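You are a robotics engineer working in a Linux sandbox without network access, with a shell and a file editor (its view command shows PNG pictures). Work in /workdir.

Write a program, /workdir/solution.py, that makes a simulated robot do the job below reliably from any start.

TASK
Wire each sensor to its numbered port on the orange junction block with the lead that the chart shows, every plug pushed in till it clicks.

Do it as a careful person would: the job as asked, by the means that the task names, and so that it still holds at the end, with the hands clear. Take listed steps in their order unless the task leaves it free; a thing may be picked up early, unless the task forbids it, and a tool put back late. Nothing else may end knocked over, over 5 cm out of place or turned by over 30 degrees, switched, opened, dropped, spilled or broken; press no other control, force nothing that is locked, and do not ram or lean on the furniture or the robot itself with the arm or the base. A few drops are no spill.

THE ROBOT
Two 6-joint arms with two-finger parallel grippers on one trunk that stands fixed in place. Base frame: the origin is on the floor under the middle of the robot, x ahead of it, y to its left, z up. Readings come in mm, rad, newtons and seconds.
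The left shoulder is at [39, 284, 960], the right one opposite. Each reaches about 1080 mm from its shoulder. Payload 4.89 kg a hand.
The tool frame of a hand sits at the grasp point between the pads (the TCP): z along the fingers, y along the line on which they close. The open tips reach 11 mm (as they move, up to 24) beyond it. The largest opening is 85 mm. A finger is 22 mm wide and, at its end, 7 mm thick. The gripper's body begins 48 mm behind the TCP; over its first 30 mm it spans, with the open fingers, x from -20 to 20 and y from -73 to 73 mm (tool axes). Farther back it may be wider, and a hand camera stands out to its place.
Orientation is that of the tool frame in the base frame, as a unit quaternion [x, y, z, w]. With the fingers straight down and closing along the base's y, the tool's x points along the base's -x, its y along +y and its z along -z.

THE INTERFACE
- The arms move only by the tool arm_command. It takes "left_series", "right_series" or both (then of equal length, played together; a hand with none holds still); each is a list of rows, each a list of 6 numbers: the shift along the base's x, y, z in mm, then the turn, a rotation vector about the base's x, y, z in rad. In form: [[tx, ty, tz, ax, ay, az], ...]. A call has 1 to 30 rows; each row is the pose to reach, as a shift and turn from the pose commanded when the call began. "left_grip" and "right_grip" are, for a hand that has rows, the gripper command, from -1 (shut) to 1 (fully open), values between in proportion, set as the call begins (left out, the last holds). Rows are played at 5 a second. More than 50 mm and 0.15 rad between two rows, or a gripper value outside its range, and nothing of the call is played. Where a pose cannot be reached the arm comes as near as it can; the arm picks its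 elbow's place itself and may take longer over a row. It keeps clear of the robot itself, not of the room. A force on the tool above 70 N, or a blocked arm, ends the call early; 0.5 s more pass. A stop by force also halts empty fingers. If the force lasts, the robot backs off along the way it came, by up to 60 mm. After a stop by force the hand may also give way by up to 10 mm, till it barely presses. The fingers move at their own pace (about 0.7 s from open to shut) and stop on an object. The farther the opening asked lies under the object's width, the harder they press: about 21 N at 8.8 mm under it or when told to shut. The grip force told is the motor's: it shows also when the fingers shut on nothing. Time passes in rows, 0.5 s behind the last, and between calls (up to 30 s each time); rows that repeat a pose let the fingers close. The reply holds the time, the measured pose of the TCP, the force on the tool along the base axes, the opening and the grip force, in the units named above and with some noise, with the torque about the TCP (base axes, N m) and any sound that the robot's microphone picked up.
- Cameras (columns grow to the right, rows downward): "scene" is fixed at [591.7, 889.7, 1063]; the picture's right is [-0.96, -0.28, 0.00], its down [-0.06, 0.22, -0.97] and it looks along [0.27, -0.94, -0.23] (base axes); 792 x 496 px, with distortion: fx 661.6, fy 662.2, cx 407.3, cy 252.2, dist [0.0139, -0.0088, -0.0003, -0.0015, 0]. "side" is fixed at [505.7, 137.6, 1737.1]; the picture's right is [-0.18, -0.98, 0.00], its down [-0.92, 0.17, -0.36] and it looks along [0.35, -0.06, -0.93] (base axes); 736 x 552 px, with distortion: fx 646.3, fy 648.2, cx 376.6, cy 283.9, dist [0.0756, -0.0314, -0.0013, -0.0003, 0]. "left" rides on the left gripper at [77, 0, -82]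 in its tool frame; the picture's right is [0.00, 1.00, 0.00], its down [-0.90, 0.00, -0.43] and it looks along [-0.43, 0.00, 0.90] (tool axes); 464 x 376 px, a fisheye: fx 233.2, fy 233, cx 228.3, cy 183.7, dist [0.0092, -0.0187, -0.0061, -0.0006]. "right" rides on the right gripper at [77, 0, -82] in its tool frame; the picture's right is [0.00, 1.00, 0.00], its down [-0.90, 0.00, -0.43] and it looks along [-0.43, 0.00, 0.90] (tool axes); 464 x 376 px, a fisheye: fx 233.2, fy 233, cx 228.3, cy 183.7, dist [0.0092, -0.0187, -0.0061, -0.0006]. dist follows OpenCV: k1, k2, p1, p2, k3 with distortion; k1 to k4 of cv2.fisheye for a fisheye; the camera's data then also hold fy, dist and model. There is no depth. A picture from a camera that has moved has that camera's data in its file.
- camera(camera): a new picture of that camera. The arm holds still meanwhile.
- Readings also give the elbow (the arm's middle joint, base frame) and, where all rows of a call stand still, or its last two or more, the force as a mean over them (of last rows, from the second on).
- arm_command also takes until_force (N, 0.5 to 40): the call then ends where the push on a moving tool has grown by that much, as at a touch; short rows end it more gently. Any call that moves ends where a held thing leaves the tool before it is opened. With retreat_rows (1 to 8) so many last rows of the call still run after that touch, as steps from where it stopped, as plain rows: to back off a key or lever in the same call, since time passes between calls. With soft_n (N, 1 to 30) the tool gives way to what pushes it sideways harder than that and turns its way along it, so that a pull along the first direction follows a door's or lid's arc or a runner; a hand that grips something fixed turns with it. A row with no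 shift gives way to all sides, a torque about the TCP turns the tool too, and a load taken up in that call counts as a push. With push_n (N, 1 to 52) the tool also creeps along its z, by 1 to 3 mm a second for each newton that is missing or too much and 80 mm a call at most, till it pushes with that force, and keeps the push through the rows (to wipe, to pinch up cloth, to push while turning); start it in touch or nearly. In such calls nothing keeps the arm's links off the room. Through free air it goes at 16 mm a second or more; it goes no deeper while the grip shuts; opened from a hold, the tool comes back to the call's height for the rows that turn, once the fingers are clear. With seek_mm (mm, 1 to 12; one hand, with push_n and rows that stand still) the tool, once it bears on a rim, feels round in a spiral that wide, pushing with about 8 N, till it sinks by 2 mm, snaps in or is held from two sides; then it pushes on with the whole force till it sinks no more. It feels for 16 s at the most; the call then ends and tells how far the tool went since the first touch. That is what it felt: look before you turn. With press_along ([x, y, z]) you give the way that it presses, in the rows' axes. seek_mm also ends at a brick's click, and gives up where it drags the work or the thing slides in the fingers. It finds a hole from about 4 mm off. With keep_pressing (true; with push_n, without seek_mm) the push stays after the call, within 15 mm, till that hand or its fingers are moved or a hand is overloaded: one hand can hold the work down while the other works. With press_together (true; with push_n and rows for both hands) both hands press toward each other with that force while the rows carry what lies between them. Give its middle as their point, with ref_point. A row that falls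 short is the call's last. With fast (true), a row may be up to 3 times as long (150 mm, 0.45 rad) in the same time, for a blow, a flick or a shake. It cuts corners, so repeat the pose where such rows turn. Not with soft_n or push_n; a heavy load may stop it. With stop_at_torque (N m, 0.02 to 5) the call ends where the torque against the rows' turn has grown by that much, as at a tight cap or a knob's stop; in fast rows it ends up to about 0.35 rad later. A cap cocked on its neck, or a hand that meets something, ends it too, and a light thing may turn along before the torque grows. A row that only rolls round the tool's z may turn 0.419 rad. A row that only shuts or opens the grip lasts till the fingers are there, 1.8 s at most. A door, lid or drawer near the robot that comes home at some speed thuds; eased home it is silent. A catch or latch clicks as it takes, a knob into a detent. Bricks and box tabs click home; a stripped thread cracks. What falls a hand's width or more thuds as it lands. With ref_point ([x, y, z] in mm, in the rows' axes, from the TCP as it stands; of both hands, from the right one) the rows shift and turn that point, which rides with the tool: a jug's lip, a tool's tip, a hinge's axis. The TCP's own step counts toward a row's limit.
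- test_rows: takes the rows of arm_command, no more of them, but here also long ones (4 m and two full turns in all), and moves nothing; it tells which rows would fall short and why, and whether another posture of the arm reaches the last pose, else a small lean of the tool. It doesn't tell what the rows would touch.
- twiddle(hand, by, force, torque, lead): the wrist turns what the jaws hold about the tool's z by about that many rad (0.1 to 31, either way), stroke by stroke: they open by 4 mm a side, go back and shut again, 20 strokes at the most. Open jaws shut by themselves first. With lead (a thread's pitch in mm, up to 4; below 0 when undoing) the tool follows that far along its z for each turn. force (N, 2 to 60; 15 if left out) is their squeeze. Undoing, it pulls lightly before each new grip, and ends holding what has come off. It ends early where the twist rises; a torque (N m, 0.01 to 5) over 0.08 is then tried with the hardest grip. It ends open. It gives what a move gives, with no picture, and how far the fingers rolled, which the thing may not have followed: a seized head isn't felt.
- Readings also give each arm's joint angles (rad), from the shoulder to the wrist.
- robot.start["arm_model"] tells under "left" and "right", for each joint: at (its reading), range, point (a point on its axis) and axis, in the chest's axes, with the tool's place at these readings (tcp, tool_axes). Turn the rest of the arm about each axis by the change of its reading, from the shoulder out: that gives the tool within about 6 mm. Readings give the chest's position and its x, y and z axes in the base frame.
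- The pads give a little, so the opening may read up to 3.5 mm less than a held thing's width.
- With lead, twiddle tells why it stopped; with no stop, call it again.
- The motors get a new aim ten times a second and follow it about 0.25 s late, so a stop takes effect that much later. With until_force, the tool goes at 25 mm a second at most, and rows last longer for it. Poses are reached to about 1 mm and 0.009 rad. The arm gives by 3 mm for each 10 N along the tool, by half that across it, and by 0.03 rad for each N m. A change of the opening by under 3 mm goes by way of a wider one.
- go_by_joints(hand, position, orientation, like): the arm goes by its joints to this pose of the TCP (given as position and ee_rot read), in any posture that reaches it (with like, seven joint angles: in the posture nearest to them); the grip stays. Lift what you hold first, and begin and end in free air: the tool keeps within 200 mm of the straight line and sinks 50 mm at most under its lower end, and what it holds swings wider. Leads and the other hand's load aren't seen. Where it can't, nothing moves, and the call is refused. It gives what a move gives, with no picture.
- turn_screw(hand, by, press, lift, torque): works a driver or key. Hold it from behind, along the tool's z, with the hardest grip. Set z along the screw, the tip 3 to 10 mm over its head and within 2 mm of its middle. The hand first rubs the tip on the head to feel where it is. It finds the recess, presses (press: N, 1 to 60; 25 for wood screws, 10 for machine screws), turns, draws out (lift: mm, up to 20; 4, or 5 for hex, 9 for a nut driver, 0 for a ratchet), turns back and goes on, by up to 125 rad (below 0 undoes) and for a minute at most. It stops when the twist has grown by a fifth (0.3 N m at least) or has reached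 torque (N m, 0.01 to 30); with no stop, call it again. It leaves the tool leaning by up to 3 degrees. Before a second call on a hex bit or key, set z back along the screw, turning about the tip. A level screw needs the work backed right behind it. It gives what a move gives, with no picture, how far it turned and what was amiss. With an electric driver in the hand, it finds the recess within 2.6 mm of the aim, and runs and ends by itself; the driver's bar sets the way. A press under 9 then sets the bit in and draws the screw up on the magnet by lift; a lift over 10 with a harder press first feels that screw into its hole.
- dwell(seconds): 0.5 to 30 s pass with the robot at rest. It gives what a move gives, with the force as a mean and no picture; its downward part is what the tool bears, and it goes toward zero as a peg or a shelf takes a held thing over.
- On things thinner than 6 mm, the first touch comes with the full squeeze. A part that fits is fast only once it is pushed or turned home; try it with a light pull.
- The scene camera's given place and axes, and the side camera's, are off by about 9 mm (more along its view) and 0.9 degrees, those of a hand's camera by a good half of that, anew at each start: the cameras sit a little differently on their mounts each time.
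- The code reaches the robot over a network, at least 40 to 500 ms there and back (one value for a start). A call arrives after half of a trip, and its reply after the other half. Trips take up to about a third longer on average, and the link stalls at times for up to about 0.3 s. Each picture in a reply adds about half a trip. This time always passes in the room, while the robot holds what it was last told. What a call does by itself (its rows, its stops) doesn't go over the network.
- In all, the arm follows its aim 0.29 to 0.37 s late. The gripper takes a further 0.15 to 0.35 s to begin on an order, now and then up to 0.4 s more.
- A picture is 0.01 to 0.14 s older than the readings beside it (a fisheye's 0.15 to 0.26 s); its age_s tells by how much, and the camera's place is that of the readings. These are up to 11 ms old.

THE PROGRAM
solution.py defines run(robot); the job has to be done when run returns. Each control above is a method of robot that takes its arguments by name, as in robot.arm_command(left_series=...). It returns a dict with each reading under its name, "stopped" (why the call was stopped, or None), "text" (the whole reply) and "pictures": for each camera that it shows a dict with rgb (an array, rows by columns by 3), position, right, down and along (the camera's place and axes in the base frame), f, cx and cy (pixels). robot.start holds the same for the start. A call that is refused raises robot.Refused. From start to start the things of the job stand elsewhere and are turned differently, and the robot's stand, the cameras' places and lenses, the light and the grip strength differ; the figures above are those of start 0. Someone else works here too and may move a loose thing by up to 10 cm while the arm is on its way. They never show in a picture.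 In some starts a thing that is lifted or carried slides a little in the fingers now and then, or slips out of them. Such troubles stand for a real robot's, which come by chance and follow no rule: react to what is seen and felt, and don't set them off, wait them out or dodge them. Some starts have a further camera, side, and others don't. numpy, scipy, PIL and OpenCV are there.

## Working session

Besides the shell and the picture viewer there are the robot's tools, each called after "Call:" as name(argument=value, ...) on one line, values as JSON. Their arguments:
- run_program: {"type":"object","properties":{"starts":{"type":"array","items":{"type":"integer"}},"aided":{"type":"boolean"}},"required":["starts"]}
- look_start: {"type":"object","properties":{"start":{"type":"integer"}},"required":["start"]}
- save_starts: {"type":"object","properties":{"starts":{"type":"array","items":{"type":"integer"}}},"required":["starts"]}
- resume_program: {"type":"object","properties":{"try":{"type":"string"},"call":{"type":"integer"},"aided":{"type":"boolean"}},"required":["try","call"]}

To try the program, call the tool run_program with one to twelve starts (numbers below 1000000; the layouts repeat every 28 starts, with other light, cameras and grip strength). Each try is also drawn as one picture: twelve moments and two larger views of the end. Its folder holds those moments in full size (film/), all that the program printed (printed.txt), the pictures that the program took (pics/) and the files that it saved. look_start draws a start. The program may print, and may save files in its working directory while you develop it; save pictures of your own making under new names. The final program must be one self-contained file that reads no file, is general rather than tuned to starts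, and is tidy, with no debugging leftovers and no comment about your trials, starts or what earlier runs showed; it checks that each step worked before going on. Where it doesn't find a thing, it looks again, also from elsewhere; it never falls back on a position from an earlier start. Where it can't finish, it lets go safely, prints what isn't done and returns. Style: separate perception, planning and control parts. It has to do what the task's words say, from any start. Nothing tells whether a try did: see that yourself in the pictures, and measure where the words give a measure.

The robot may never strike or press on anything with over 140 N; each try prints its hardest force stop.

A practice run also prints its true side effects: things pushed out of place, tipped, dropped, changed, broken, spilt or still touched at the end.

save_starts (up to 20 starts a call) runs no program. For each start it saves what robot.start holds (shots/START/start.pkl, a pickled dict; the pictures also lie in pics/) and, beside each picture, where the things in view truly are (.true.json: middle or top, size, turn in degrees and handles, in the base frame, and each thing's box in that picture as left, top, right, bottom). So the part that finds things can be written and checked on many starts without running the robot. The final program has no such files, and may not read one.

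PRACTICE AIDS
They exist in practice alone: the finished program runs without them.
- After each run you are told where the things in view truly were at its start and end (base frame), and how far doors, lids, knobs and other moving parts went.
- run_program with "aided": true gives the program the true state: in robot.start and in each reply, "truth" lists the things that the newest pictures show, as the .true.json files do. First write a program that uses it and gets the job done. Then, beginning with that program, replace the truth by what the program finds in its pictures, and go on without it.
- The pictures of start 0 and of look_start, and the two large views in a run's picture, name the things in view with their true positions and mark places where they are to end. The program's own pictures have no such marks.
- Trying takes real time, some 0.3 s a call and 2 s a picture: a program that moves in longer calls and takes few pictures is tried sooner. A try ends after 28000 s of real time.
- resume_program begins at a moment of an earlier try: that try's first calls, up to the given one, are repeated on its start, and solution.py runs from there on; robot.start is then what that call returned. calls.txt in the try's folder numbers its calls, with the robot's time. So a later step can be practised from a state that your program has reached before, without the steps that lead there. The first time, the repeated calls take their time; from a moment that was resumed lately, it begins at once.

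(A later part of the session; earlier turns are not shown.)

View /workdir/tmp/a.png

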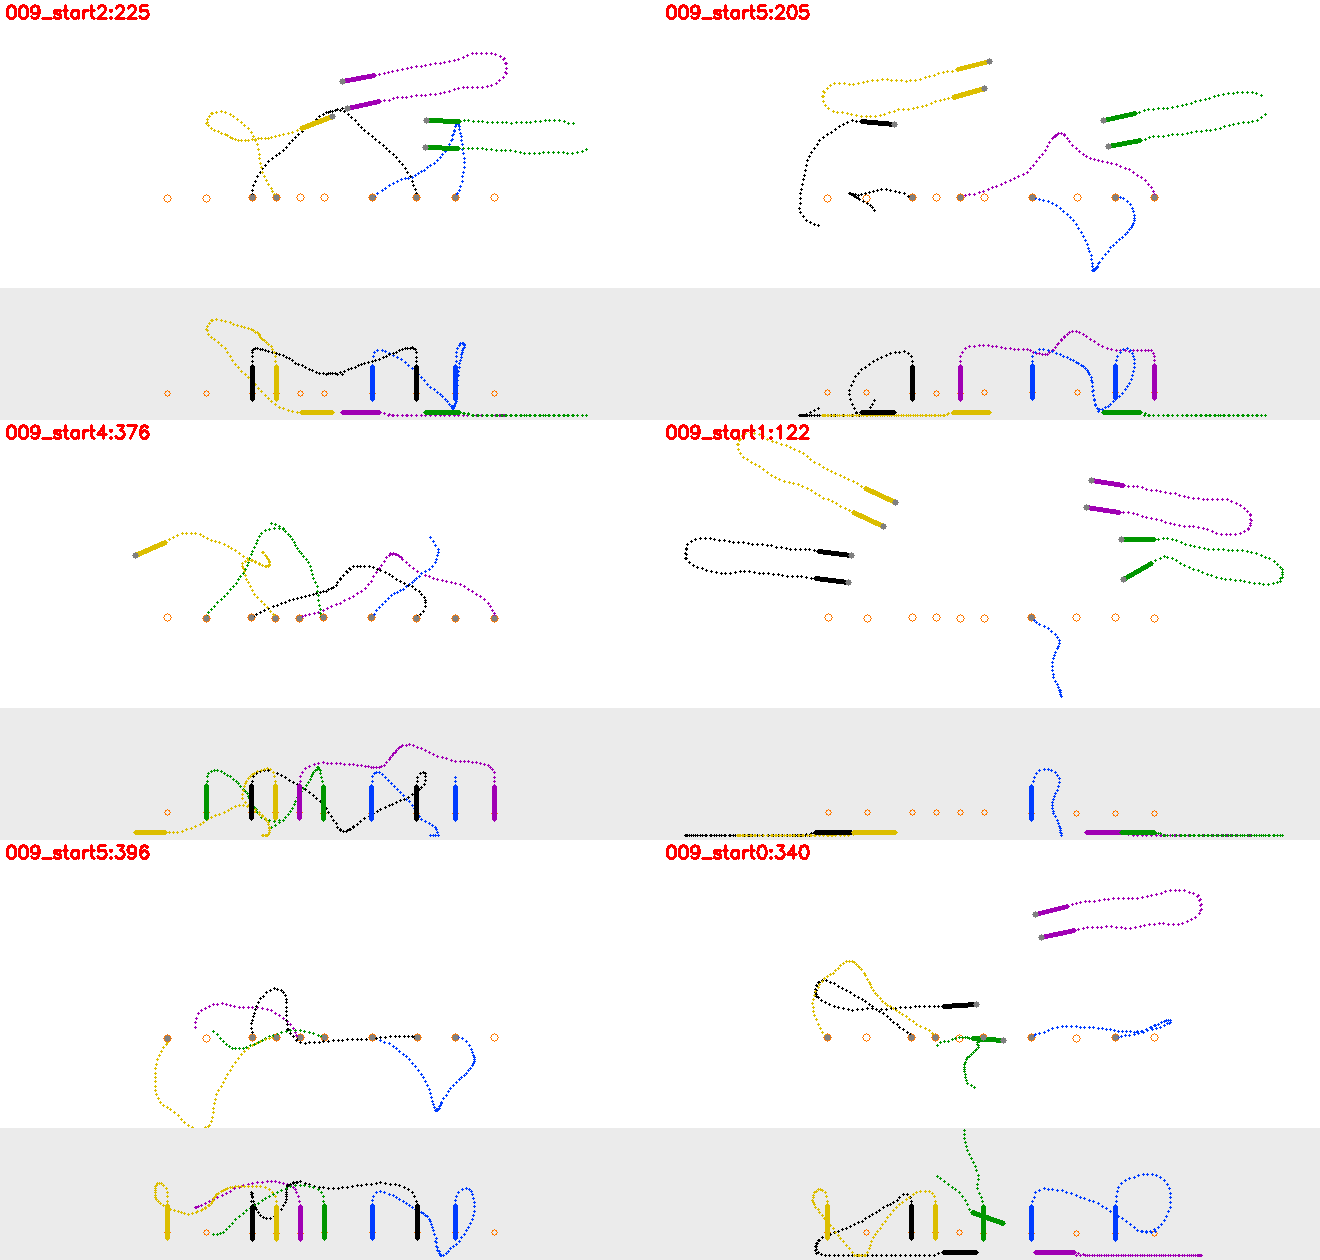

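```bash
cd /workdir && ls && wc -l src/* dev/* && cat src/00_head.py src/10_view.py
```

```text
dev
pics
runs
shots
solution.py
src
start0
tmp
  146 src/00_head.py
  137 src/10_view.py
  188 src/12_panel.py
   90 src/14_chart.py
  258 src/16_plug.py
   85 src/30_kin.py
  314 src/32_plan.py
   72 src/50_arm.py
  288 src/52_job.py
    5 dev/build.sh
   22 dev/cloud.py
   70 dev/debug.py
   16 dev/e1.py
   21 dev/e2.py
   12 dev/e3.py
   18 dev/e4.py
   25 dev/e5.py
    8 dev/ed.py
   21 dev/kin.py
    7 dev/lg.py
  106 dev/lib0.py
   44 dev/load.py
    8 dev/sp.py
 1961 total
"""Wire each sensor to the port that the chart gives it.

Perception  calibrates the hand cameras on the sockets, reads the chart, finds plugs and cables.
Planning    chooses the next plug, a grip for it and the poses that take it to its socket.
Control     moves the arms and checks every step.

Lengths are in mm and angles in rad, in the base frame unless a name says otherwise.
"""
from collections import defaultdict
from dataclasses import dataclass, field
from functools import lru_cache
from itertools import permutations, product

import cv2
import numpy as np
from scipy import ndimage
from scipy.optimize import least_squares, linear_sum_assignment
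from scipy.spatial import cKDTree
from scipy.spatial.transform import Rotation

SIDES = ("left", "right")
OUTWARD = {"left": 1.0, "right": -1.0}
AHEAD, LEFTWARD, UP = np.eye(3)

# A plug, measured back from its tip: black pin, metal nut, coloured body, strain relief.
PIN_END, NUT_END, BODY_END, PLUG_LENGTH = 10.0, 24.0, 44.5, 55.0
PIN_RADIUS, PLUG_RADIUS, CABLE_RADIUS = 4.0, 7.0, 2.5
CABLE_LENGTH, LONGEST_SPAN = 480.0, 390.0

# The junction block and the sensors.
BLOCK_LENGTH = 250.0
SOCKET_HEIGHT = 40.0
LABEL_TO_PORT = 23.0

# The room that the chart takes up, from the middle of its number fields.
CHART_MIDDLE, CHART_HALF_SIZE = np.array([-165.0, 25.0, -40.0]), np.array([220.0, 160.0, 40.0])

# The hand, in its tool frame.
CAMERA_PLACE = np.array([77.0, 0.0, -82.0])
FINGER_TIP, PAD_HALF_WIDTH, FULL_OPENING = 23.5, 11.0, 85.0

# How the work is done.
GRIP_SPOT = 33.0
CARRY_HEIGHT = 75.0
RELEASE_OPENING = 24.0
EASY_DEPTH = 115.0


class Trouble(Exception):
    """A step did not work."""


def unit(v):
    v = np.asarray(v, float)
    return v / (np.linalg.norm(v, axis=-1, keepdims=True) + 1e-12)


def level(v):
    """The horizontal part of a vector."""
    return np.asarray(v, float) * [1.0, 1.0, 0.0]


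def turn(rotation_vector):
    return Rotation.from_rotvec(rotation_vector).as_matrix()


def turn_between(start_axes, end_axes):
    return Rotation.from_matrix(end_axes @ start_axes.T).as_rotvec()


def angle_between(a, b):
    return float(np.arccos(np.clip(unit(a) @ unit(b), -1.0, 1.0)))


def frame(z, x_hint):
    """Axes (as columns) with the given z, and with x as near to the hint as can be."""
    z = unit(z)
    x = unit(x_hint - z * (x_hint @ z))
    return np.column_stack([x, np.cross(z, x), z])


def distance_from_segment(points, start, end):
    share = np.clip((points - start) @ (end - start) / (np.sum((end - start) ** 2) + 1e-9), 0.0, 1.0)
    return np.linalg.norm(points - start - np.multiply.outer(share, end - start), axis=-1)


def joined(clouds):
    return np.vstack([np.empty((0, 3)), *(np.reshape(cloud, (-1, 3)) for cloud in clouds)])


def ramp(value, zero_at, one_at):
    return np.clip((value - zero_at) / (one_at - zero_at), 0.0, 1.0)


@dataclass
class Pose:
    place: np.ndarray
    axes: np.ndarray

    def shifted(self, by):
        return Pose(self.place + by, self.axes)

    def to_base(self, points):
        return points @ self.axes.T + self.place

    def from_base(self, points):
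        return (points - self.place) @ self.axes


@dataclass
class Box:
    pose: Pose
    half: np.ndarray

    def corners(self, margin=0.0):
        return self.pose.to_base(np.array(list(product((-1, 1), repeat=3))) * (self.half + margin))

    def distance(self, points):
        """Distance of points from the box, below zero inside."""
        beyond = np.abs(self.pose.from_base(points)) - self.half
        return np.linalg.norm(np.maximum(beyond, 0.0), axis=-1) + np.minimum(beyond.max(axis=-1), 0.0)


@lru_cache(maxsize=None)
def hand_boxes(opening):
    """The hand's shape in its tool frame. The first two boxes are the fingertips."""
    def box(centre, half, rotation=(0.0, 0.0, 0.0)):
        return Box(Pose(np.array(centre, float), turn(rotation)), np.array(half, float))

    inner = opening / 2
    tip = FINGER_TIP - (inner - 7.0) ** 2 / 100
    swing = np.arcsin((inner - 7.0) / 57)
    boxes = [box((0, s * (inner + 3.7), tip - 19), (PAD_HALF_WIDTH, 3.7, 19)) for s in (-1, 1)]
    for s in (-1, 1):
        boxes += [box((0, s * (inner + 16), tip - 44), (14, 16, 7)),
                  box((0, s * (inner / 2 + 9), tip / 2 - 66), (19, 6, 28), (-s * swing, 0, 0)),
                  box((0, s * (0.58 * inner + 40), 0.4 * tip - 0.4 * inner - 47), (14, 7, 32),
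                      (s * (0.66 - 0.017 * inner), 0, 0))]
    return boxes + [box((0, 0, -71), (13, 40, 23)),
                    box((0, 0, -186), (30, 38, 96)),
                    box((0, 0, -186), (38, 30, 96)),
                    box((-43, 0, -94), (13, 18, 18)),
                    box((83, 0, -94), (15, 15, 13), (0, -0.445, 0)),
                    box((54, 0, -109), (19, 6, 5), (0, -0.445, 0))]


# ======================================================================================
# Perception
# ======================================================================================

# Middle and half width of each colour's hue, in degrees.
HUES = {"red": (0, 11), "orange": (23, 13), "yellow": (52, 15), "green": (130, 45),
        "blue": (218, 26), "purple": (280, 34)}


def hue_and_saturation(rgb):
    hsv = cv2.cvtColor(np.asarray(rgb, np.float32).reshape(-1, 1, 3), cv2.COLOR_RGB2HSV)
    return hsv[:, 0, 0].reshape(np.shape(rgb)[:-1]), hsv[:, 0, 1].reshape(np.shape(rgb)[:-1])


def hue_distance(hue, colour):
    middle, half_width = HUES[colour]
    return np.abs((hue - middle + 180) % 360 - 180) / half_width


def colour_name(rgb):
    """The name of one colour, given relative to white."""
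    hue, saturation = hue_and_saturation(rgb)
    if saturation > 0.35 and np.ptp(rgb) > 0.13:
        return min(HUES, key=lambda colour: hue_distance(hue, colour))
    return "black" if max(rgb) < 0.4 else "grey"


class View:
    """A picture of a hand camera. `mount` is that camera's offset from its given place and axes."""

    def __init__(self, picture, mount, hands):
        self.mount = mount
        left, _, right = np.linalg.svd(np.column_stack([picture[k] for k in ("right", "down", "along")]))
        self.given = Pose(np.array(picture["position"], float), left @ right)
        self.focal = np.array([picture["f"], picture["fy"]])
        self.middle = np.array([picture["cx"], picture["cy"]])
        self.distortion = np.append(np.array(picture["dist"])[3::-1], 1.0)
        self.clear = self._clear_mask(picture["rgb"].shape[:2], hands)
        self.rgb = self._balanced(np.asarray(picture["rgb"], np.float32))
        self._maps = {}

    @property
    def pose(self):
        return Pose(self.given.to_base(self.mount[:3]), self.given.axes @ turn(self.mount[3:]))

    def project(self, points):
        local = self.pose.from_base(points)
        off_axis = np.hypot(local[..., 0], local[..., 1]) + 1e-9
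        angle = np.minimum(np.arctan2(off_axis, local[..., 2]), 1.35)
        radius = angle * np.polyval(self.distortion, angle * angle)
        return local[..., :2] * (radius / off_axis)[..., None] * self.focal + self.middle

    def rays(self, pixels):
        flat = (np.asarray(pixels, float) - self.middle) / self.focal
        radius = angle = np.linalg.norm(flat, axis=-1, keepdims=True) + 1e-9
        for _ in range(8):
            angle = radius / np.polyval(self.distortion, angle * angle)
        return np.concatenate([flat * np.sin(angle) / radius, np.cos(angle)], axis=-1) @ self.pose.axes.T

    def at_height(self, pixels, height):
        rays, place = self.rays(pixels), self.pose.place
        return place + rays * ((height - place[2]) / np.minimum(rays[..., 2], -0.05))[..., None]

    def sample(self, image, points):
        """The image's values where the points appear; zero outside the picture."""
        pixels = self.project(points).astype(np.float32)
        grid = pixels.reshape(-1, pixels.shape[-2] if pixels.ndim > 1 else 1, 2)
        return cv2.remap(image, grid, None, cv2.INTER_LINEAR).reshape(pixels.shape[:-1] + image.shape[2:])

    def shows(self, points):
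        return self.sample(self.clear, points) > 0.5

    def colour_map(self, colour):
        """How much each pixel has of a colour, from 0 to 1."""
        if colour not in self._maps:
            value, chroma = self.rgb.max(axis=2), np.ptp(self.rgb, axis=2)
            strength = chroma / (value + 0.3)
            if colour in HUES:
                strength *= ramp(hue_distance(hue_and_saturation(self.rgb)[0], colour), 1.25, 0.8)
                amount = ramp(strength / np.maximum(cv2.dilate(strength, np.ones((9, 9))), 0.33), 0.2, 0.75)
            else:
                around = cv2.blur(cv2.dilate(np.minimum(value, 1.0), np.ones((31, 31))), (31, 31))
                amount = ramp(value / (around + 0.05), 0.56, 0.2) * ramp(strength, 0.26, 0.13)
            self._maps[colour] = amount.astype(np.float32)
        return self._maps[colour]

    def blobs(self, colour, smallest):
        """The pixels of each patch of a colour."""
        mask = self.colour_map(colour) * self.clear > 0.6
        labels, count = ndimage.label(ndimage.binary_closing(mask, np.ones((1, 9))))
        sizes = np.bincount(labels.ravel())
        return [np.argwhere(labels == i)[:, ::-1] for i in range(1, count + 1) if sizes[i] >= smallest]

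    def _clear_mask(self, shape, hands):
        """One where the picture shows the room, zero on the hands and outside the lens's circle."""
        rows, columns = np.indices(shape)
        radius = np.hypot(columns - self.middle[0], rows - self.middle[1]) / self.focal[0]
        mask = (radius < 1.06).astype(np.float32)
        for pose, opening in hands:
            for box in hand_boxes(opening):
                corners = pose.to_base(box.corners())
                outline = (corners[:, None] + corners[None]).reshape(-1, 3) / 2
                outline = outline[unit(self.pose.from_base(outline))[:, 2] > 0.25]
                if len(outline) > 2 and box.distance(pose.from_base(self.given.place)) > 25:
                    cv2.fillConvexPoly(mask, cv2.convexHull(np.rint(self.project(outline)).astype(np.int32)), 0)
        return cv2.erode(mask, np.ones((5, 5)))

    def _balanced(self, rgb):
        """Colours relative to the pale table and floor that fill most of each picture."""
        pixels = rgb[self.clear > 0]
        value = pixels.max(axis=1)
        pale = (value > np.percentile(value, 40)) & (np.ptp(pixels, axis=1) < 0.3 * value)
        return rgb / (np.median(pixels[pale] if pale.any() else pixels, axis=0) + 1e-3)


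def triangulate(sightings):
    """The point nearest to the rays of (view, pixel) pairs."""
    matrix, vector = np.zeros((3, 3)), np.zeros(3)
    for view, pixel in sightings:
        ray = view.rays(pixel)
        across = np.eye(3) - np.outer(ray, ray)
        matrix += across
        vector += across @ view.pose.place
    return np.linalg.lstsq(matrix, vector, rcond=None)[0]


def plane_grid(pose, xs, ys):
    """Points of a pose's x-y plane, as rows along x."""
    return pose.place + np.asarray(xs)[None, :, None] * pose.axes[:, 0] + np.asarray(ys)[:, None, None] * pose.axes[:, 1]


def peaks(score, spacing, lowest):
    """Rows and columns of a score's local maxima, the best first."""
    found = np.argwhere((score == ndimage.maximum_filter(score, spacing)) & (score > lowest))
    return found[np.argsort(-score[tuple(found.T)])]
```

```bash
cd /workdir && cat src/16_plug.py
```

```text
# ---- Plugs and cables ----------------------------------------------------------------

LIKELY, SURE = 0.3, 0.48
TRACE_STEP = 8.0


@dataclass
class Plug:
    colour: str
    middle: np.ndarray
    axis: np.ndarray
    likeness: float = 0.0

    def point(self, from_tip):
        return self.middle + np.multiply.outer(PLUG_LENGTH / 2 - from_tip, self.axis)

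    @property
    def tip(self):
        return self.point(0.0)

    def to_base(self, pose):
        return Plug(self.colour, pose.to_base(self.middle), pose.axes @ self.axis, self.likeness)

    def from_base(self, pose):
        return Plug(self.colour, pose.from_base(self.middle), self.axis @ pose.axes, self.likeness)


def seated_plug(colour, socket):
    return Plug(colour, socket + (PLUG_LENGTH / 2 - PIN_END) * UP, -UP)


def is_there(views, plug):
    """Whether most of the views that show a plug's place see its colour there."""
    body = plug.point(np.arange(NUT_END + 6, BODY_END, 3.0))
    shares = [view.sample(view.colour_map(plug.colour), body).mean() for view in views if view.shows(body).all()]
    DEBUG_THERE(plug, shares)  # DEV
    return not shares or np.median(shares) > 0.5


def plug_pattern():
    """Spots on and beside a plug, as rows of: distance from the tip, radius there, offset to the side,
    and the weights with which the lead's colour and black speak for a plug at that spot."""
    def spots(lengths, radius, offsets, colour, black):
        cells = [(length, radius, s * offset) for length, offset, s in product(lengths, offsets, (-1, 1))]
        return [(*cell, colour / len(cells), black / len(cells)) for cell in cells]

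    body, relief, pin = (27, 31, 35, 39, 43), (50, 53, 56), (1.6, 4.5, 7)
    return np.array(
        spots(body, PLUG_RADIUS, (1.5, 4.0), 0.20, 0)
        + spots(body, PLUG_RADIUS, (5.7,), 0.20, 0)
        + spots(body, 0, (8.3, 9.5), -0.36, 0)
        + spots((NUT_END + 1.4,), PLUG_RADIUS, (1.5, 4.5), 0.14, 0)
        + spots((NUT_END - 1.4, NUT_END - 4), PLUG_RADIUS, (1.5, 4.5), -0.22, 0)
        + spots(relief, 3.6, (2.3,), 0.14, 0)
        + spots(relief, 0, (5.2,), -0.14, 0)
        + spots(pin, PIN_RADIUS, (0.8, 2.7), 0, 0.24)
        + spots((PIN_END - 1.4,), PLUG_RADIUS, (1.5,), 0, 0.08)
        + spots((PIN_END + 1.6, PIN_END + 5), PLUG_RADIUS, (1.5,), -0.05, -0.10)
        + spots(pin[:2], 0, (5.4,), 0, -0.14)
        + spots((-3.0,), 0, (1.5,), -0.05, -0.08))


PLUG_PATTERN = plug_pattern()


def pattern_points(middles, axes, sights):
    """Where the pattern's spots lie for each of many plugs, seen along the given sight lines."""
    from_tip, radius, offset = PLUG_PATTERN.T[:3]
    sideways = unit(np.cross(axes, sights))
    local = np.column_stack([PLUG_LENGTH / 2 - from_tip, offset, np.sqrt(np.maximum(radius ** 2 - offset ** 2, 0))])
    return middles[:, None] + local @ np.stack([axes, sideways, np.cross(axes, sideways)], axis=1)


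def plug_likeness(view, maps, middles, axes, weights=PLUG_PATTERN[:, 3:]):
    """How much each of many plugs agrees with a view's maps of the lead's colour and of black."""
    values = view.sample(maps, pattern_points(middles, axes, middles - view.pose.place))
    return (values * weights).sum(axis=(1, 2))


def plug_maps(view, colour):
    return np.dstack([view.colour_map(colour), view.colour_map("black")])


def shown_weights(view, plug):
    """The pattern's weights, less those of the spots that a hand hides."""
    points = pattern_points(plug.middle[None], plug.axis[None], plug.middle - view.pose.place)[0]
    return PLUG_PATTERN[:, 3:] * view.shows(points)[:, None]


def climb(score, spread, rounds=9, count=160):
    """The offsets from zero that give the highest score, by sampling ever closer round the best ones."""
    random = np.random.default_rng(0)
    best, shape = np.zeros(len(spread)), np.diag(np.square(spread))
    for _ in range(rounds):
        offsets = np.vstack([best, random.multivariate_normal(best, shape, count)])
        leaders = offsets[np.argsort(-score(offsets))[:count // 10]]
        shape = 0.25 * shape + 0.75 * (leaders - best).T @ (leaders - best) / len(leaders)
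        best = leaders[:count // 20].mean(axis=0)
    return best


def fit_plug(views, plug, resting_height):
    """The plug near a guess that agrees best with the views: flat on the table, unless they speak against that."""
    outline = plug.point(np.array([2.0, NUT_END, BODY_END]))
    views = [view for view in views if view.shows(outline).all()]
    if not views:
        return Plug(plug.colour, plug.middle, plug.axis)
    sights = np.array([plug.middle - view.pose.place for view in views])
    shares = (1 - (unit(sights) @ plug.axis) ** 2) / np.linalg.norm(sights, axis=1)
    looks = [(view, plug_maps(view, plug.colour), share * shown_weights(view, plug))
             for view, share in zip(views, shares / shares.sum())]
    across = frame(plug.axis, UP if abs(plug.axis[2]) < 0.9 else AHEAD)[:, :2]

    def free(offsets):
        middles, axes = plug.middle + offsets[:, :3], unit(plug.axis + offsets[:, 3:] @ across.T)
        middles[:, 2] = np.maximum(middles[:, 2], resting_height + 16 * np.abs(axes[:, 2]))
        return middles, axes

    def flat(offsets):
        sight = sights[np.argmax(shares)]
        middle = plug.middle + sight * (resting_height - plug.middle[2]) / sight[2]
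        return middle + level(offsets), unit(level(plug.axis + offsets[:, 2:] * across[:, 1]))

    def best(poses, spread):
        def likeness(offsets):
            return sum(plug_likeness(view, maps, *poses(offsets), weights) for view, maps, weights in looks)

        top = climb(likeness, spread)[None]
        middles, axes = poses(top)
        return Plug(plug.colour, middles[0], axes[0], float(likeness(top)[0]))

    lying, raised = best(flat, [2.5, 2.5, 0.12]), best(free, [2.5, 2.5, 3.0, 0.2, 0.12])
    return raised if len(views) > 1 and raised.likeness > lying.likeness + 0.05 else lying


def fit_held_plug(own_view, side_view, hand, held):
    """The plug between the fingers, in the tool frame, from the hand's own camera and one at its side."""
    across = np.cross(LEFTWARD, held.axis)
    own_weights = PLUG_PATTERN[:, 3:] * ((PLUG_PATTERN[:, 1] > 0) | (PLUG_PATTERN[:, 0] < PIN_END))[:, None]
    maps = [plug_maps(view, held.colour) for view in (own_view, side_view)]
    for spread in ([4.5, 2.5, 0.15, 1.0, 0.07], [1.0, 1.0, 0.05, 0.4, 0.025]):
        weights = [own_weights, shown_weights(side_view, held.to_base(hand))]

        def poses(offsets, start=held):
            return (start.middle + offsets[:, [0, 1, 3]] @ np.array([start.axis, across, LEFTWARD]),
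                    unit(start.axis + offsets[:, [2, 4]] @ np.array([across, LEFTWARD])))

        def likeness(offsets):
            middles, axes = poses(offsets)
            return sum(plug_likeness(view, both, hand.to_base(middles), axes @ hand.axes.T, weight)
                       for view, both, weight in zip((own_view, side_view), maps, weights))

        top = climb(likeness, spread, rounds=12, count=300)[None]
        middles, axes = poses(top)
        held = Plug(held.colour, middles[0], axes[0], float(likeness(top)[0] / np.maximum(weights, 0).sum()))
    return held


def plug_guesses(view, others, colour, bench):
    """Plugs that one view suggests: level ones at the thick spots of the colour, at the height the others bear out."""
    maps, *other_maps = (plug_maps(each, colour) * each.clear[..., None] for each in (view, *others))
    floor = Pose(bench.panel.block.place + UP * (PLUG_RADIUS - SOCKET_HEIGHT), bench.panel.block.axes)
    grid = plane_grid(floor, np.arange(-700.0, 700, 2), np.arange(-220.0, 440, 2))
    thickness = cv2.GaussianBlur(view.sample(maps[..., 0], grid), (0, 0), 2.0)
    spots = peaks(thickness - cv2.GaussianBlur(thickness, (0, 0), 6.0), 7, 0.25)[:40]
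    headings = ring_points([1.0], 30)[0]
    axes = np.repeat(headings, 4, axis=0)
    ahead = axes * np.tile([1.0, 5.0, 9.0, 13.0], len(headings))[:, None]
    rises = np.arange(0.0, 70, 2.5)
    for row, column in spots:
        middles = grid[row, column] + ahead
        likeness = plug_likeness(view, maps, middles, axes)
        best = np.argmax(likeness)
        if likeness[best] < 0.22:
            continue
        sight = view.pose.place - middles[best]
        places = middles[best] + np.outer(rises, sight / sight[2])
        support = sum(np.maximum(plug_likeness(other, both, places, np.tile(axes[best], (len(rises), 1))), 0)
                      for other, both in zip(others, other_maps))
        yield Plug(colour, places[np.argmax(support - 0.001 * rises)], axes[best], likeness[best])


def find_plugs(views, colour, bench):
    """The loose plugs of a colour, the surest first."""
    guesses = [guess for view in views
               for guess in plug_guesses(view, [other for other in views if other is not view], colour, bench)]
    tried, found = [], []
    for guess in sorted(guesses, key=lambda plug: -plug.likeness):
        if len(tried) < 8 and bench.is_free(guess.point(GRIP_SPOT)) and not any(
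                np.linalg.norm(guess.middle - old.middle) < 7 and guess.axis @ old.axis > 0.9 for old in tried):
            tried.append(guess)
    for plug in sorted((fit_plug(views, guess, bench.plug_height) for guess in tried), key=lambda p: -p.likeness):
        if plug.likeness > LIKELY and all(np.linalg.norm(plug.middle - old.middle) > 12 for old in found):
            found.append(plug)
    return found


def trace_cable(views, plug, length, table_height):
    """The course of a cable from its plug on: the smooth line on which the views agree best, as far as they show it."""
    maps = [np.sqrt(cv2.GaussianBlur(view.colour_map(plug.colour), (0, 0), 0.7)) for view in views]
    bends = np.vstack([np.zeros(3), *ring_points([0.09, 0.22, 0.4, 0.65], 8)])
    paths, directions = plug.point(PLUG_LENGTH)[None, None], -plug.axis[None]
    totals = np.zeros((1, 1))
    for _ in range(int(length / TRACE_STEP)):
        sideways = unit(np.cross(directions, UP + 0.01 * AHEAD))
        steps = TRACE_STEP * unit(directions[:, None] + bends @ np.stack([sideways, np.cross(directions, sideways), directions], 1))
        points = paths[:, -1, None] + steps
        points[..., 2] = np.maximum(points[..., 2], table_height + CABLE_RADIUS)
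        shown = np.array([view.shows(points) for view in views])
        values = np.array([view.sample(image, points) for view, image in zip(views, maps)]) * shown
        support = ((values - 0.27 * shown).sum(axis=0) - 0.73 * values.max(axis=0) - 0.1) / (shown.sum(axis=0) + 1)
        scores = totals[:, -1:] + support - 0.35 * np.square(bends).sum(axis=1) + 0.04 * (points[..., 2] < table_height + 3)
        order = np.argsort(-scores.ravel())
        points = points.reshape(-1, 3)
        kept = order[np.sort(np.unique(np.rint(points[order] / 1.5), axis=0, return_index=True)[1])[:150]]
        parents = kept // len(bends)
        directions = unit(points[kept] - paths[parents, -1])
        paths = np.concatenate([paths[parents], points[kept, None]], axis=1)
        totals = np.column_stack([totals[parents], scores.ravel()[kept]])
    return paths[0, :np.argmax(totals[0]) + 1]


@dataclass
class Bench:
    """What is known of the things on the table."""
    panel: Panel
    chart: Chart
    seated: list = field(default_factory=list)
    loose: list = field(default_factory=list)
    cables: dict = field(default_factory=dict)

    @property
    def plug_height(self):
        return self.panel.table_height + PLUG_RADIUS

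    @property
    def housings(self):
        """Boxes round the block, its caps, the sensors and the plate under them."""
        def box(place, shift, half):
            return Box(Pose(place + axes @ shift, axes), np.array(half, float))

        block, axes = self.panel.block, self.panel.block.axes
        along = block.from_base(self.panel.sockets)[:, 0]
        return [box(block.place, (0, -7, -20), (BLOCK_LENGTH / 2, 31, 20)),
                box(block.place, ((along.min() + along.max()) / 2, -17, -40), (np.ptp(along) / 2 + 58, 48, 6)),
                *(box(cap, (0, 0, 5), (8, 8, 5)) for cap in self.panel.caps),
                *(box(socket, (0, -6, -20), (15, 22, 20)) for socket in self.panel.sensors.values())]

    def is_near(self, points):
        local = self.panel.block.from_base(points)
        return (np.abs(local[..., 0]) < 700) & (local[..., 1] > -220) & (local[..., 1] < 440)

    def is_free(self, points):
        """Whether points lie outside the housings and the chart."""
        clear = [box.distance(points) > 1.5 for box in self.housings]
        return np.all(clear, axis=0) & (self.chart.board.distance(points) > 4)
```

```bash
cd /workdir && cat src/30_kin.py src/32_plan.py
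```

```text
# ======================================================================================
# Planning
# ======================================================================================

class Kinematics:
    """Reach and roll limits of one arm, in the elbow-up posture that it starts in."""

    UPPER_ARM, FOREARM, SIDE_OFFSET, WRIST_LINK, HAND_LENGTH = 425.0, 392.0, 134.0, 100.0, 242.0
    LONGEST_STRETCH = 811.0
    ROLL_LIMIT = 2.98

    def __init__(self, side, start):
        self.sign = -OUTWARD[side]
        self.root = np.add(start["chest position"], start["arm_model"][side]["point"][0])

    def wrist(self, place, z):
        """The wrist's centre, the direction of the link before it, and the arm plane's normal."""
        centre = place - self.HAND_LENGTH * z
        x, y, _ = centre - self.root
        heading = np.arctan2(y, x) - self.sign * np.arcsin(min(1.0, self.SIDE_OFFSET / np.hypot(x, y)))
        across = np.array([-np.sin(heading), np.cos(heading), 0.0])
        return centre, unit(np.cross(z, across)), across

    def spare_reach(self, place, z):
        centre, link, across = self.wrist(place, z)
        span = centre - self.WRIST_LINK * link - self.root
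        return self.LONGEST_STRETCH - np.linalg.norm(span - across * (span @ across))

    def roll(self, pose):
        x, _, z = pose.axes.T
        _, link, _ = self.wrist(pose.place, z)
        return np.arctan2(np.cross(x, link) @ z, -link @ x)

    def reaches(self, pose):
        z = pose.axes[:, 2]
        if self.spare_reach(pose.place, z) < 0:
            return False
        _, _, across = self.wrist(pose.place, z)
        return abs(z @ across) < 0.95 and abs(self.roll(pose)) < self.ROLL_LIMIT

    def drawn_in(self, place, z):
        """The place itself, or the first one toward the shoulder that the arm reaches."""
        while self.spare_reach(place, z) < -0.5:
            place = place + unit(level(self.root - place + self.HAND_LENGTH * z))
        return place

    def between(self, start, end, share):
        """A pose on the straight way, rolled round the side that the last joint allows."""
        z = unit((1 - share) * start.axes[:, 2] + share * end.axes[:, 2])
        place = self.drawn_in((1 - share) * start.place + share * end.place, z)
        roll = np.clip((1 - share) * self.roll(start) + share * self.roll(end), -3.03, 3.03)
        return Pose(place, turn(roll * z) @ frame(z, -self.wrist(place, z)[1]))

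    def path(self, start, goals, step, step_angle):
        """Poses through the goals that lie at most a step and a step angle apart."""
        poses = []
        for goal in goals:
            count = max(1, int(np.ceil(np.linalg.norm(goal.place - start.place) / step)))
            for _ in range(6):
                leg = [self.between(start, goal, i / count) for i in range(count + 1)]
                excess = max(max(np.linalg.norm(b.place - a.place) / step,
                                 np.linalg.norm(turn_between(a.axes, b.axes)) / step_angle)
                             for a, b in zip(leg, leg[1:]))
                if excess <= 1.02:
                    break
                count = int(np.ceil(count * excess))
            poses += leg[1:]
            start = poses[-1]
        return poses


def camera_pose(camera_place, heading, lean):
    """The hand's pose with its camera at a place, the fingers leaning from straight down toward a heading."""
    heading = unit(level(heading))
    axes = frame(np.sin(lean) * heading - np.cos(lean) * UP, -heading)
    return Pose(camera_place - axes @ CAMERA_PLACE, axes)


def aimed_pose(target, heading, slant, distance):
    """The hand's pose that shows a target clear of the fingers, along a sight line slanted from the vertical."""
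    heading = unit(level(heading))
    sight = np.sin(slant) * heading - np.cos(slant) * UP
    return camera_pose(target - distance * sight, heading, slant - 0.25)


# ---- Grips ---------------------------------------------------------------------------

# Angles between the fingers and a plug: those that can plug it in, and all that can lift it.
PLUGGING_PITCHES = (0.79, 0.96, 1.12)
LIFTING_PITCHES = (1.55, 1.25, 1.85, 0.96, 2.2, 0.7)


@dataclass
class Grip:
    side: str
    plug: Plug
    from_tip: float
    pose: Pose
    opening: float
    held: Plug
    cost: float


def radius_at(from_tip):
    return PLUG_RADIUS if from_tip < BODY_END else CABLE_RADIUS


class Obstacles:
    """What a hand has to keep clear of (housings, plugs, the chart) or had better not touch (cables)."""

    def __init__(self, bench, near, without=None):
        self.bench = bench
        plugs = [(plug, length) for group, length in ((bench.seated, 70), (bench.loose, 50)) for plug in group
                 if without is None or np.linalg.norm(plug.middle - without.middle) > 10]
        rings = [plug.point(np.arange(4.0, length, 5))[:, None]
                 + ring_points([6.5], 8) @ frame(plug.axis, np.array([0.6, 0.3, 0.7])).T for plug, length in plugs]
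        tops = [plane_grid(box.pose.shifted(box.half[2] * UP),
                           *(np.linspace(-half, half, int(half / 2) + 1) for half in box.half[:2]))
                for box in bench.housings]
        cables = dict(bench.cables)
        if without is not None:
            own = cables[without.colour]
            cables[without.colour] = own[np.linalg.norm(np.cross(own - without.middle, without.axis), axis=1) > 9]
        self.solid, self.cables = (self._near(clouds, near) for clouds in (rings + tops, cables.values()))

    @staticmethod
    def _near(clouds, place):
        points = joined(clouds)
        return points[np.linalg.norm(level(points - place), axis=1) < 190]

    def room(self, pose, opening):
        """The least distance of the fingertips, and of the rest of the hand, from anything solid."""
        boxes, local = hand_boxes(opening), pose.from_base(self.solid)
        distances = [box.distance(local).min(initial=50.0) for box in boxes]
        corners = pose.to_base(np.vstack([box.corners() for box in boxes]))
        chart = self.bench.chart.board.distance(corners).min() - 4
        table = corners[16:, 2].min() - self.bench.panel.table_height
        return min(distances[:2]), min(*distances[2:], chart, table)

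    def cable_in_the_way(self, pose, opening):
        """About how many millimetres of cable the hand meets as it comes down to a pose."""
        lowered = pose.from_base(self.cables[:, None] - np.outer([0.0, 15.0, 35.0, 60.0], UP))
        return np.any([box.distance(lowered) < 1 for box in hand_boxes(opening)], axis=(0, 2)).sum() / POINTS_PER_MM

    def cable_pinched(self, pose, opening):
        """About how many millimetres of cable lie where the fingertips land and close."""
        sweep = Box(Pose((FINGER_TIP - 19) * UP, np.eye(3)), np.array([PAD_HALF_WIDTH, opening / 2 + 7.4, 19]))
        return ramp(sweep.distance(pose.from_base(self.cables + CABLE_RADIUS * UP)), 4.0, 1.0).sum() / POINTS_PER_MM


def grip_pose(plug, table_height, opening, pitch, roll, yaw, from_tip):
    """A pose that takes a plug with the lower corners of the pads, the fingers at `pitch` to its axis.

    With a yaw the closing fingers turn the plug by that much. Also gives how far the corners reach past the
    plug's axis, and the plug as it will lie in the tool frame."""
    axis = turn(yaw * UP) @ plug.axis
    down = turn(roll * axis) @ frame(axis, -UP)[:, 0]
    axes = frame(np.cos(pitch) * axis + np.sin(pitch) * down, axis)
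    spot = plug.point(from_tip)
    lowest = table_height + 0.1 * radius_at(from_tip) + (opening / 2 + 7) * abs(axes[2, 1])
    bite = min(8.0, (spot[2] - lowest) / -down[2])
    corner = np.array([-PAD_HALF_WIDTH * np.sign(np.cos(pitch)), 0.0, FINGER_TIP])
    contact = corner - bite * (down @ axes) + np.clip(-bite / np.tan(2 * pitch), -9, 9) * (axis @ axes)
    held = Plug(plug.colour, contact + (from_tip - PLUG_LENGTH / 2) * (axis @ axes), axis @ axes)
    return Pose(spot - axes @ contact, axes), bite, held


def best_grip(plug, bench, arms, pitches=PLUGGING_PITCHES, spots=(GRIP_SPOT, 29.0, 38.0), dearest=np.inf):
    """The cheapest grip on a loose plug that one of the arms reaches with room for its hand, or None."""
    radius = radius_at(spots[0])
    rolls = (0, -0.09, 0.09, -0.16, 0.16) if radius == PLUG_RADIUS else (0,)
    choices = sorted((2 * abs(pitch - pitches[0]) + 2 * abs(roll) + 6 * abs(yaw) + 0.1 * abs(spot - spots[0])
                      + 0.15 * (6 - margin), pitch, roll, yaw, spot, margin)
                     for pitch, roll, yaw, spot, margin in product(pitches, rolls, np.arange(-8, 9) / 10, spots, (6, 3)))
    obstacles, best = Obstacles(bench, plug.point(spots[0]), without=plug), None
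    for cost, pitch, roll, yaw, spot, margin in choices:
        if cost >= dearest:
            break
        opening = round(2 * (PLUG_RADIUS / np.cos(yaw) + 9 * abs(np.tan(yaw)) + margin))
        pose, bite, held = grip_pose(plug, bench.panel.table_height, opening, pitch, roll, yaw, spot)
        sides = [side for side, arm in arms.items() if arm.reaches(pose) and arm.reaches(pose.shifted(50 * UP))]
        if bite < 0.55 * radius or not sides:
            continue
        tips, rest = obstacles.room(pose, opening)
        if tips < 1 or rest < 3:
            continue
        cost += (0.5 * max(0.0, radius - 1 - bite) + 0.3 * max(0.0, 5 - tips) + 0.15 * max(0.0, 10 - rest)
                 + min(10.0, 1.5 * obstacles.cable_pinched(pose, opening))
                 + min(2.0, 0.02 * obstacles.cable_in_the_way(pose, opening)))
        if cost < dearest:
            side = max(sides, key=lambda side: OUTWARD[side] * pose.to_base(-200 * UP)[1])
            best, dearest = Grip(side, plug, spot, pose, opening, held, cost), cost
    return best


def cable_grip(colour, end, bench, arms, dearest=np.inf):
    """The cheapest grip on a lead's cable near its end, or None. Its plug stands for the cable's line there."""
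    best = None
    for place, direction in sorted(cable_runs(bench.cables[colour], bench), key=lambda run: np.linalg.norm(run[0] - end)):
        distance = np.linalg.norm(place - end)
        extra = 1.5 + 0.03 * distance
        if distance > 14 and extra < dearest:
            axis, spot = direction * np.sign(direction @ (end - place)), PLUG_LENGTH + min(distance, 80.0)
            line = Plug(colour, place + (spot - PLUG_LENGTH / 2) * axis, axis)
            grip = best_grip(line, bench, arms, LIFTING_PITCHES, (spot,), min(dearest - extra, 4.0))
            if grip:
                best, dearest = grip, grip.cost + extra
                best.cost = dearest
    return best


def lifting_grip(plug, bench, arms):
    """The cheapest grip, on a plug or on its cable, that will do to lay it down elsewhere, or None."""
    grip = best_grip(plug, bench, arms, LIFTING_PITCHES, (GRIP_SPOT, 39.0, 25.0, 17.0), dearest=8.0)
    return cable_grip(plug.colour, plug.point(PLUG_LENGTH), bench, arms, grip.cost if grip else 10.0) or grip


# ---- Carrying ------------------------------------------------------------------------

def holding_pose(held, tip, axis, beyond):
    """The hand's pose that puts the held plug's tip at a place, along an axis, with the fingers toward `beyond`."""
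    axes = frame(axis, beyond) @ frame(held.axis, np.cross(held.axis, LEFTWARD)).T
    return Pose(tip - axes @ held.tip, axes)


def plugging_pose(held, tip, heading):
    return holding_pose(held, tip, -UP, heading)


def usual_hold(colour):
    return Plug(colour, np.array([-6.0, 0.0, 16.0]), unit([1, 0, 1]))


def plugging_heading(held, socket, bench, arm):
    """The best heading for a hand at a socket, or None if the arm cannot plug in there."""
    obstacles, choices = Obstacles(bench, socket, without=seated_plug(held.colour, socket)), []
    for swing in np.arange(-7, 8) * 0.13:
        heading = turn(swing * UP) @ bench.panel.away
        pose = plugging_pose(held, socket - PIN_END * UP, heading)
        if all(arm.reaches(pose.shifted(rise * UP + 10 * heading)) for rise in (-5, CARRY_HEIGHT)):
            room = min(obstacles.room(pose, RELEASE_OPENING)[1], 15.0)
            if room > 3:
                cost = abs(swing) - 0.1 * room + min(1.0, 0.01 * obstacles.cable_in_the_way(pose, RELEASE_OPENING))
                choices.append((cost, heading))
    return min(choices, key=lambda choice: choice[0])[1] if choices else None


def clear_height(bench, start, end):
    """The height at which a plug passes over the panel and over the cables that stand up along its way."""
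    points, lowest = joined(bench.cables.values()), bench.panel.block.place[2] + CARRY_HEIGHT
    heights = np.sort(points[distance_from_segment(level(points), level(start), level(end)) < 130, 2])
    return np.clip(heights[:-8].max(initial=0.0) + 25, lowest, lowest + 70)


def tethered(place, colour, bench):
    """A place for a plug, drawn toward the lead's seated end as far as the cable's length needs."""
    for plug in bench.seated:
        if plug.colour == colour:
            span = level(place - plug.tip)
            longest = np.sqrt(LONGEST_SPAN ** 2 - (place[2] - plug.tip[2]) ** 2)
            place = place - unit(span) * max(0.0, np.linalg.norm(span) - longest)
    return place


def carrying_path(held, hand, socket, heading, bench):
    """Up out of the cables, tip down so that none stays on the fingers, along behind the panel, over the socket."""
    start = held.to_base(hand).point(GRIP_SPOT)
    height = clear_height(bench, start, socket)
    above, behind, over = (tethered(level(place) + height * UP, held.colour, bench)
                           for place in (start, socket + 90 * bench.panel.away, socket))
    return [hand.shifted(above - start),
            *(plugging_pose(held, tip, heading) for tip in (above, behind, over, socket + CARRY_HEIGHT * UP))]


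def laying_pose(held, side, hand, bench, arms):
    """The hand's pose that lays the held plug on a free spot where it is easy to take again, or None."""
    panel, now = bench.panel, held.to_base(hand)
    others = [cloud for colour, cloud in bench.cables.items() if colour != held.colour]
    others += [plug.point(np.arange(0.0, PLUG_LENGTH, 5)) for plug in bench.loose]
    things = cKDTree(level(joined([panel.sockets, *others])))
    anchors = [plug.middle for plug in bench.seated if plug.colour == held.colour]
    trail = anchors[0] if anchors else np.mean([*bench.cables[held.colour], now.point(150.0)], axis=0)
    choices = []
    for across, depth, swing in product(np.arange(-360.0, 361, 20), np.arange(70.0, 191, 15), np.arange(-5, 6) * 0.35):
        plug = Plug(held.colour, panel.block.to_base(np.array([across, depth, PLUG_RADIUS - SOCKET_HEIGHT])),
                    turn(swing * UP) @ panel.away)
        space = things.query(level(plug.point(np.array([0.0, 30.0, 60.0]))))[0].min()
        pull = level(plug.middle - trail)
        choices.append((0.2 * max(0.0, 40 - space) + 1.5 * angle_between(pull, plug.axis) + 0.01 * abs(depth - EASY_DEPTH)
                        + 0.02 * max(0.0, abs(np.linalg.norm(pull) - (240 if anchors else 170)) - 50)
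                        + 0.003 * np.linalg.norm(level(plug.middle - now.middle)), plug))
    for _, plug in sorted(choices, key=lambda choice: choice[0]):
        pose, again = (holding_pose(hold, plug.tip, plug.axis, -UP) for hold in (held, usual_hold(held.colour)))
        if arms[side].reaches(pose) and any(arm.reaches(again.shifted(20 * panel.away)) for arm in arms.values()):
            obstacles = Obstacles(bench, plug.middle)
            if min(*obstacles.room(pose, RELEASE_OPENING), *obstacles.room(again, RELEASE_OPENING)) > 6:
                return pose
    return None


# ---- The order of the work -----------------------------------------------------------

@dataclass
class Step:
    """A grip, and the socket to take the plug to. Without a socket the plug is only laid down in a better place."""
    cost: float
    grip: Grip
    socket: np.ndarray = None


@dataclass
class Effort:
    """The steps spent on a lead since its last click, and how many of the latest ones failed."""
    steps: int = 0
    failures: int = 0

    @property
    def needs_moving(self):
        return self.failures % 3 == 2


def open_sockets(wire, bench):
    return [socket for socket in wire.sockets
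            if all(np.linalg.norm(level(plug.middle - socket)) > 10 for plug in bench.seated)]


def hindrance(first, later, bench):
    """How much the loop of a lead, once wired, may lie over the plugs and sockets of a lead that comes later."""
    left, right = np.sort(bench.panel.block.from_base(np.array(first.sockets))[:, 0])
    half_axes = np.array([(right - left) / 2 + 30, np.sqrt(LONGEST_SPAN ** 2 - min(right - left, 340) ** 2) / 2])
    spots = joined(plug.point(np.array([20.0, 90.0])) for plug in bench.loose if plug.colour == later.colour)
    radii = np.linalg.norm((bench.panel.block.from_base(spots)[:, :2] - [(left + right) / 2, 0]) / half_axes, axis=1)
    spanned = [left < bench.panel.block.from_base(socket)[0] < right for socket in open_sockets(later, bench)]
    return 0.6 * ramp(radii, 1.3, 0.8).sum() + 0.4 * sum(spanned)


def lead_costs(bench):
    """For each lead still to wire, the least hindrance among all the orders that begin with it."""
    wires = {wire.colour: wire for wire in bench.chart.wires if open_sockets(wire, bench)}
    pairs = {(a, b): hindrance(wires[a], wires[b], bench) for a, b in permutations(wires, 2)}
    totals = {order: sum(pairs[a, b] for i, a in enumerate(order) for b in order[i + 1:]) for order in permutations(wires)}
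    return {colour: min(total for order, total in totals.items() if order[0] == colour) for colour in wires}


def plug_step(plug, sockets, bench, arms):
    """The best thing to do with a loose plug, or None: into the nearer socket if it can be taken well."""
    for socket in sorted(sockets, key=lambda socket: np.linalg.norm(socket - plug.point(120.0))):
        able = {side: arm for side, arm in arms.items()
                if plugging_heading(usual_hold(plug.colour), socket, bench, arm) is not None}
        grip = best_grip(plug, bench, able, dearest=7.5)
        if grip:
            return Step(max(0.2 * grip.cost, grip.cost - 4), grip, socket)
    grip = lifting_grip(plug, bench, arms)
    return grip and Step(4.0 + 0.2 * grip.cost, grip)


def next_step(bench, arms, efforts):
    """The step to do next, or None.

    A begun lead is finished first. Of two plugs the worse placed goes first, since the other one may be dragged."""
    costs, candidates = lead_costs(bench), []
    for wire in bench.chart.wires:
        sockets = open_sockets(wire, bench)
        plugs = [plug for plug in bench.loose if plug.colour == wire.colour]
        unease = [0.02 * abs(bench.panel.block.from_base(plug.middle)[1] - EASY_DEPTH) for plug in plugs]
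        for plug, own_unease in zip(plugs, unease):
            order = (costs[wire.colour] + max(unease) - own_unease + 1.5 * efforts[wire.colour].steps
                     + 4 * (len(sockets) - len(plugs)) + 4 * (plug.likeness < SURE) - 8 * (len(sockets) == 1))
            candidates.append((order, plug, sockets))
    best = None
    for order, plug, sockets in sorted(candidates, key=lambda candidate: candidate[0]):
        if best and order >= best.cost:
            break
        step = plug_step(plug, [] if efforts[plug.colour].needs_moving else sockets, bench, arms)
        if step and (not best or order + step.cost < best.cost):
            best = Step(order + step.cost, step.grip, step.socket)
    return best


# ---- Places to look from -------------------------------------------------------------

def survey_poses(panel, spread, depth, height, lean):
    """Poses of both hands with their cameras to either side of the panel's middle."""
    middle = (panel.sockets.min(axis=0) + panel.sockets.max(axis=0)) / 2
    return {side: camera_pose(middle + panel.block.axes @ [-OUTWARD[side] * spread, depth, height], panel.away, lean)
            for side in SIDES}


def watching_pose(side, place, away):
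    """A pose from which the free hand sees the other hand's plug from the side."""
    outward = OUTWARD[side] * np.cross(UP, away)
    return camera_pose(place + 225 * outward + 45 * away + 85 * UP, 0.45 * away - 0.9 * outward, 0.8)


def parking_pose(side, panel):
    """A pose that leaves the table to the other hand."""
    return camera_pose(np.array([560.0, OUTWARD[side] * 480, panel.table_height + 340]), AHEAD, 0.3)
```

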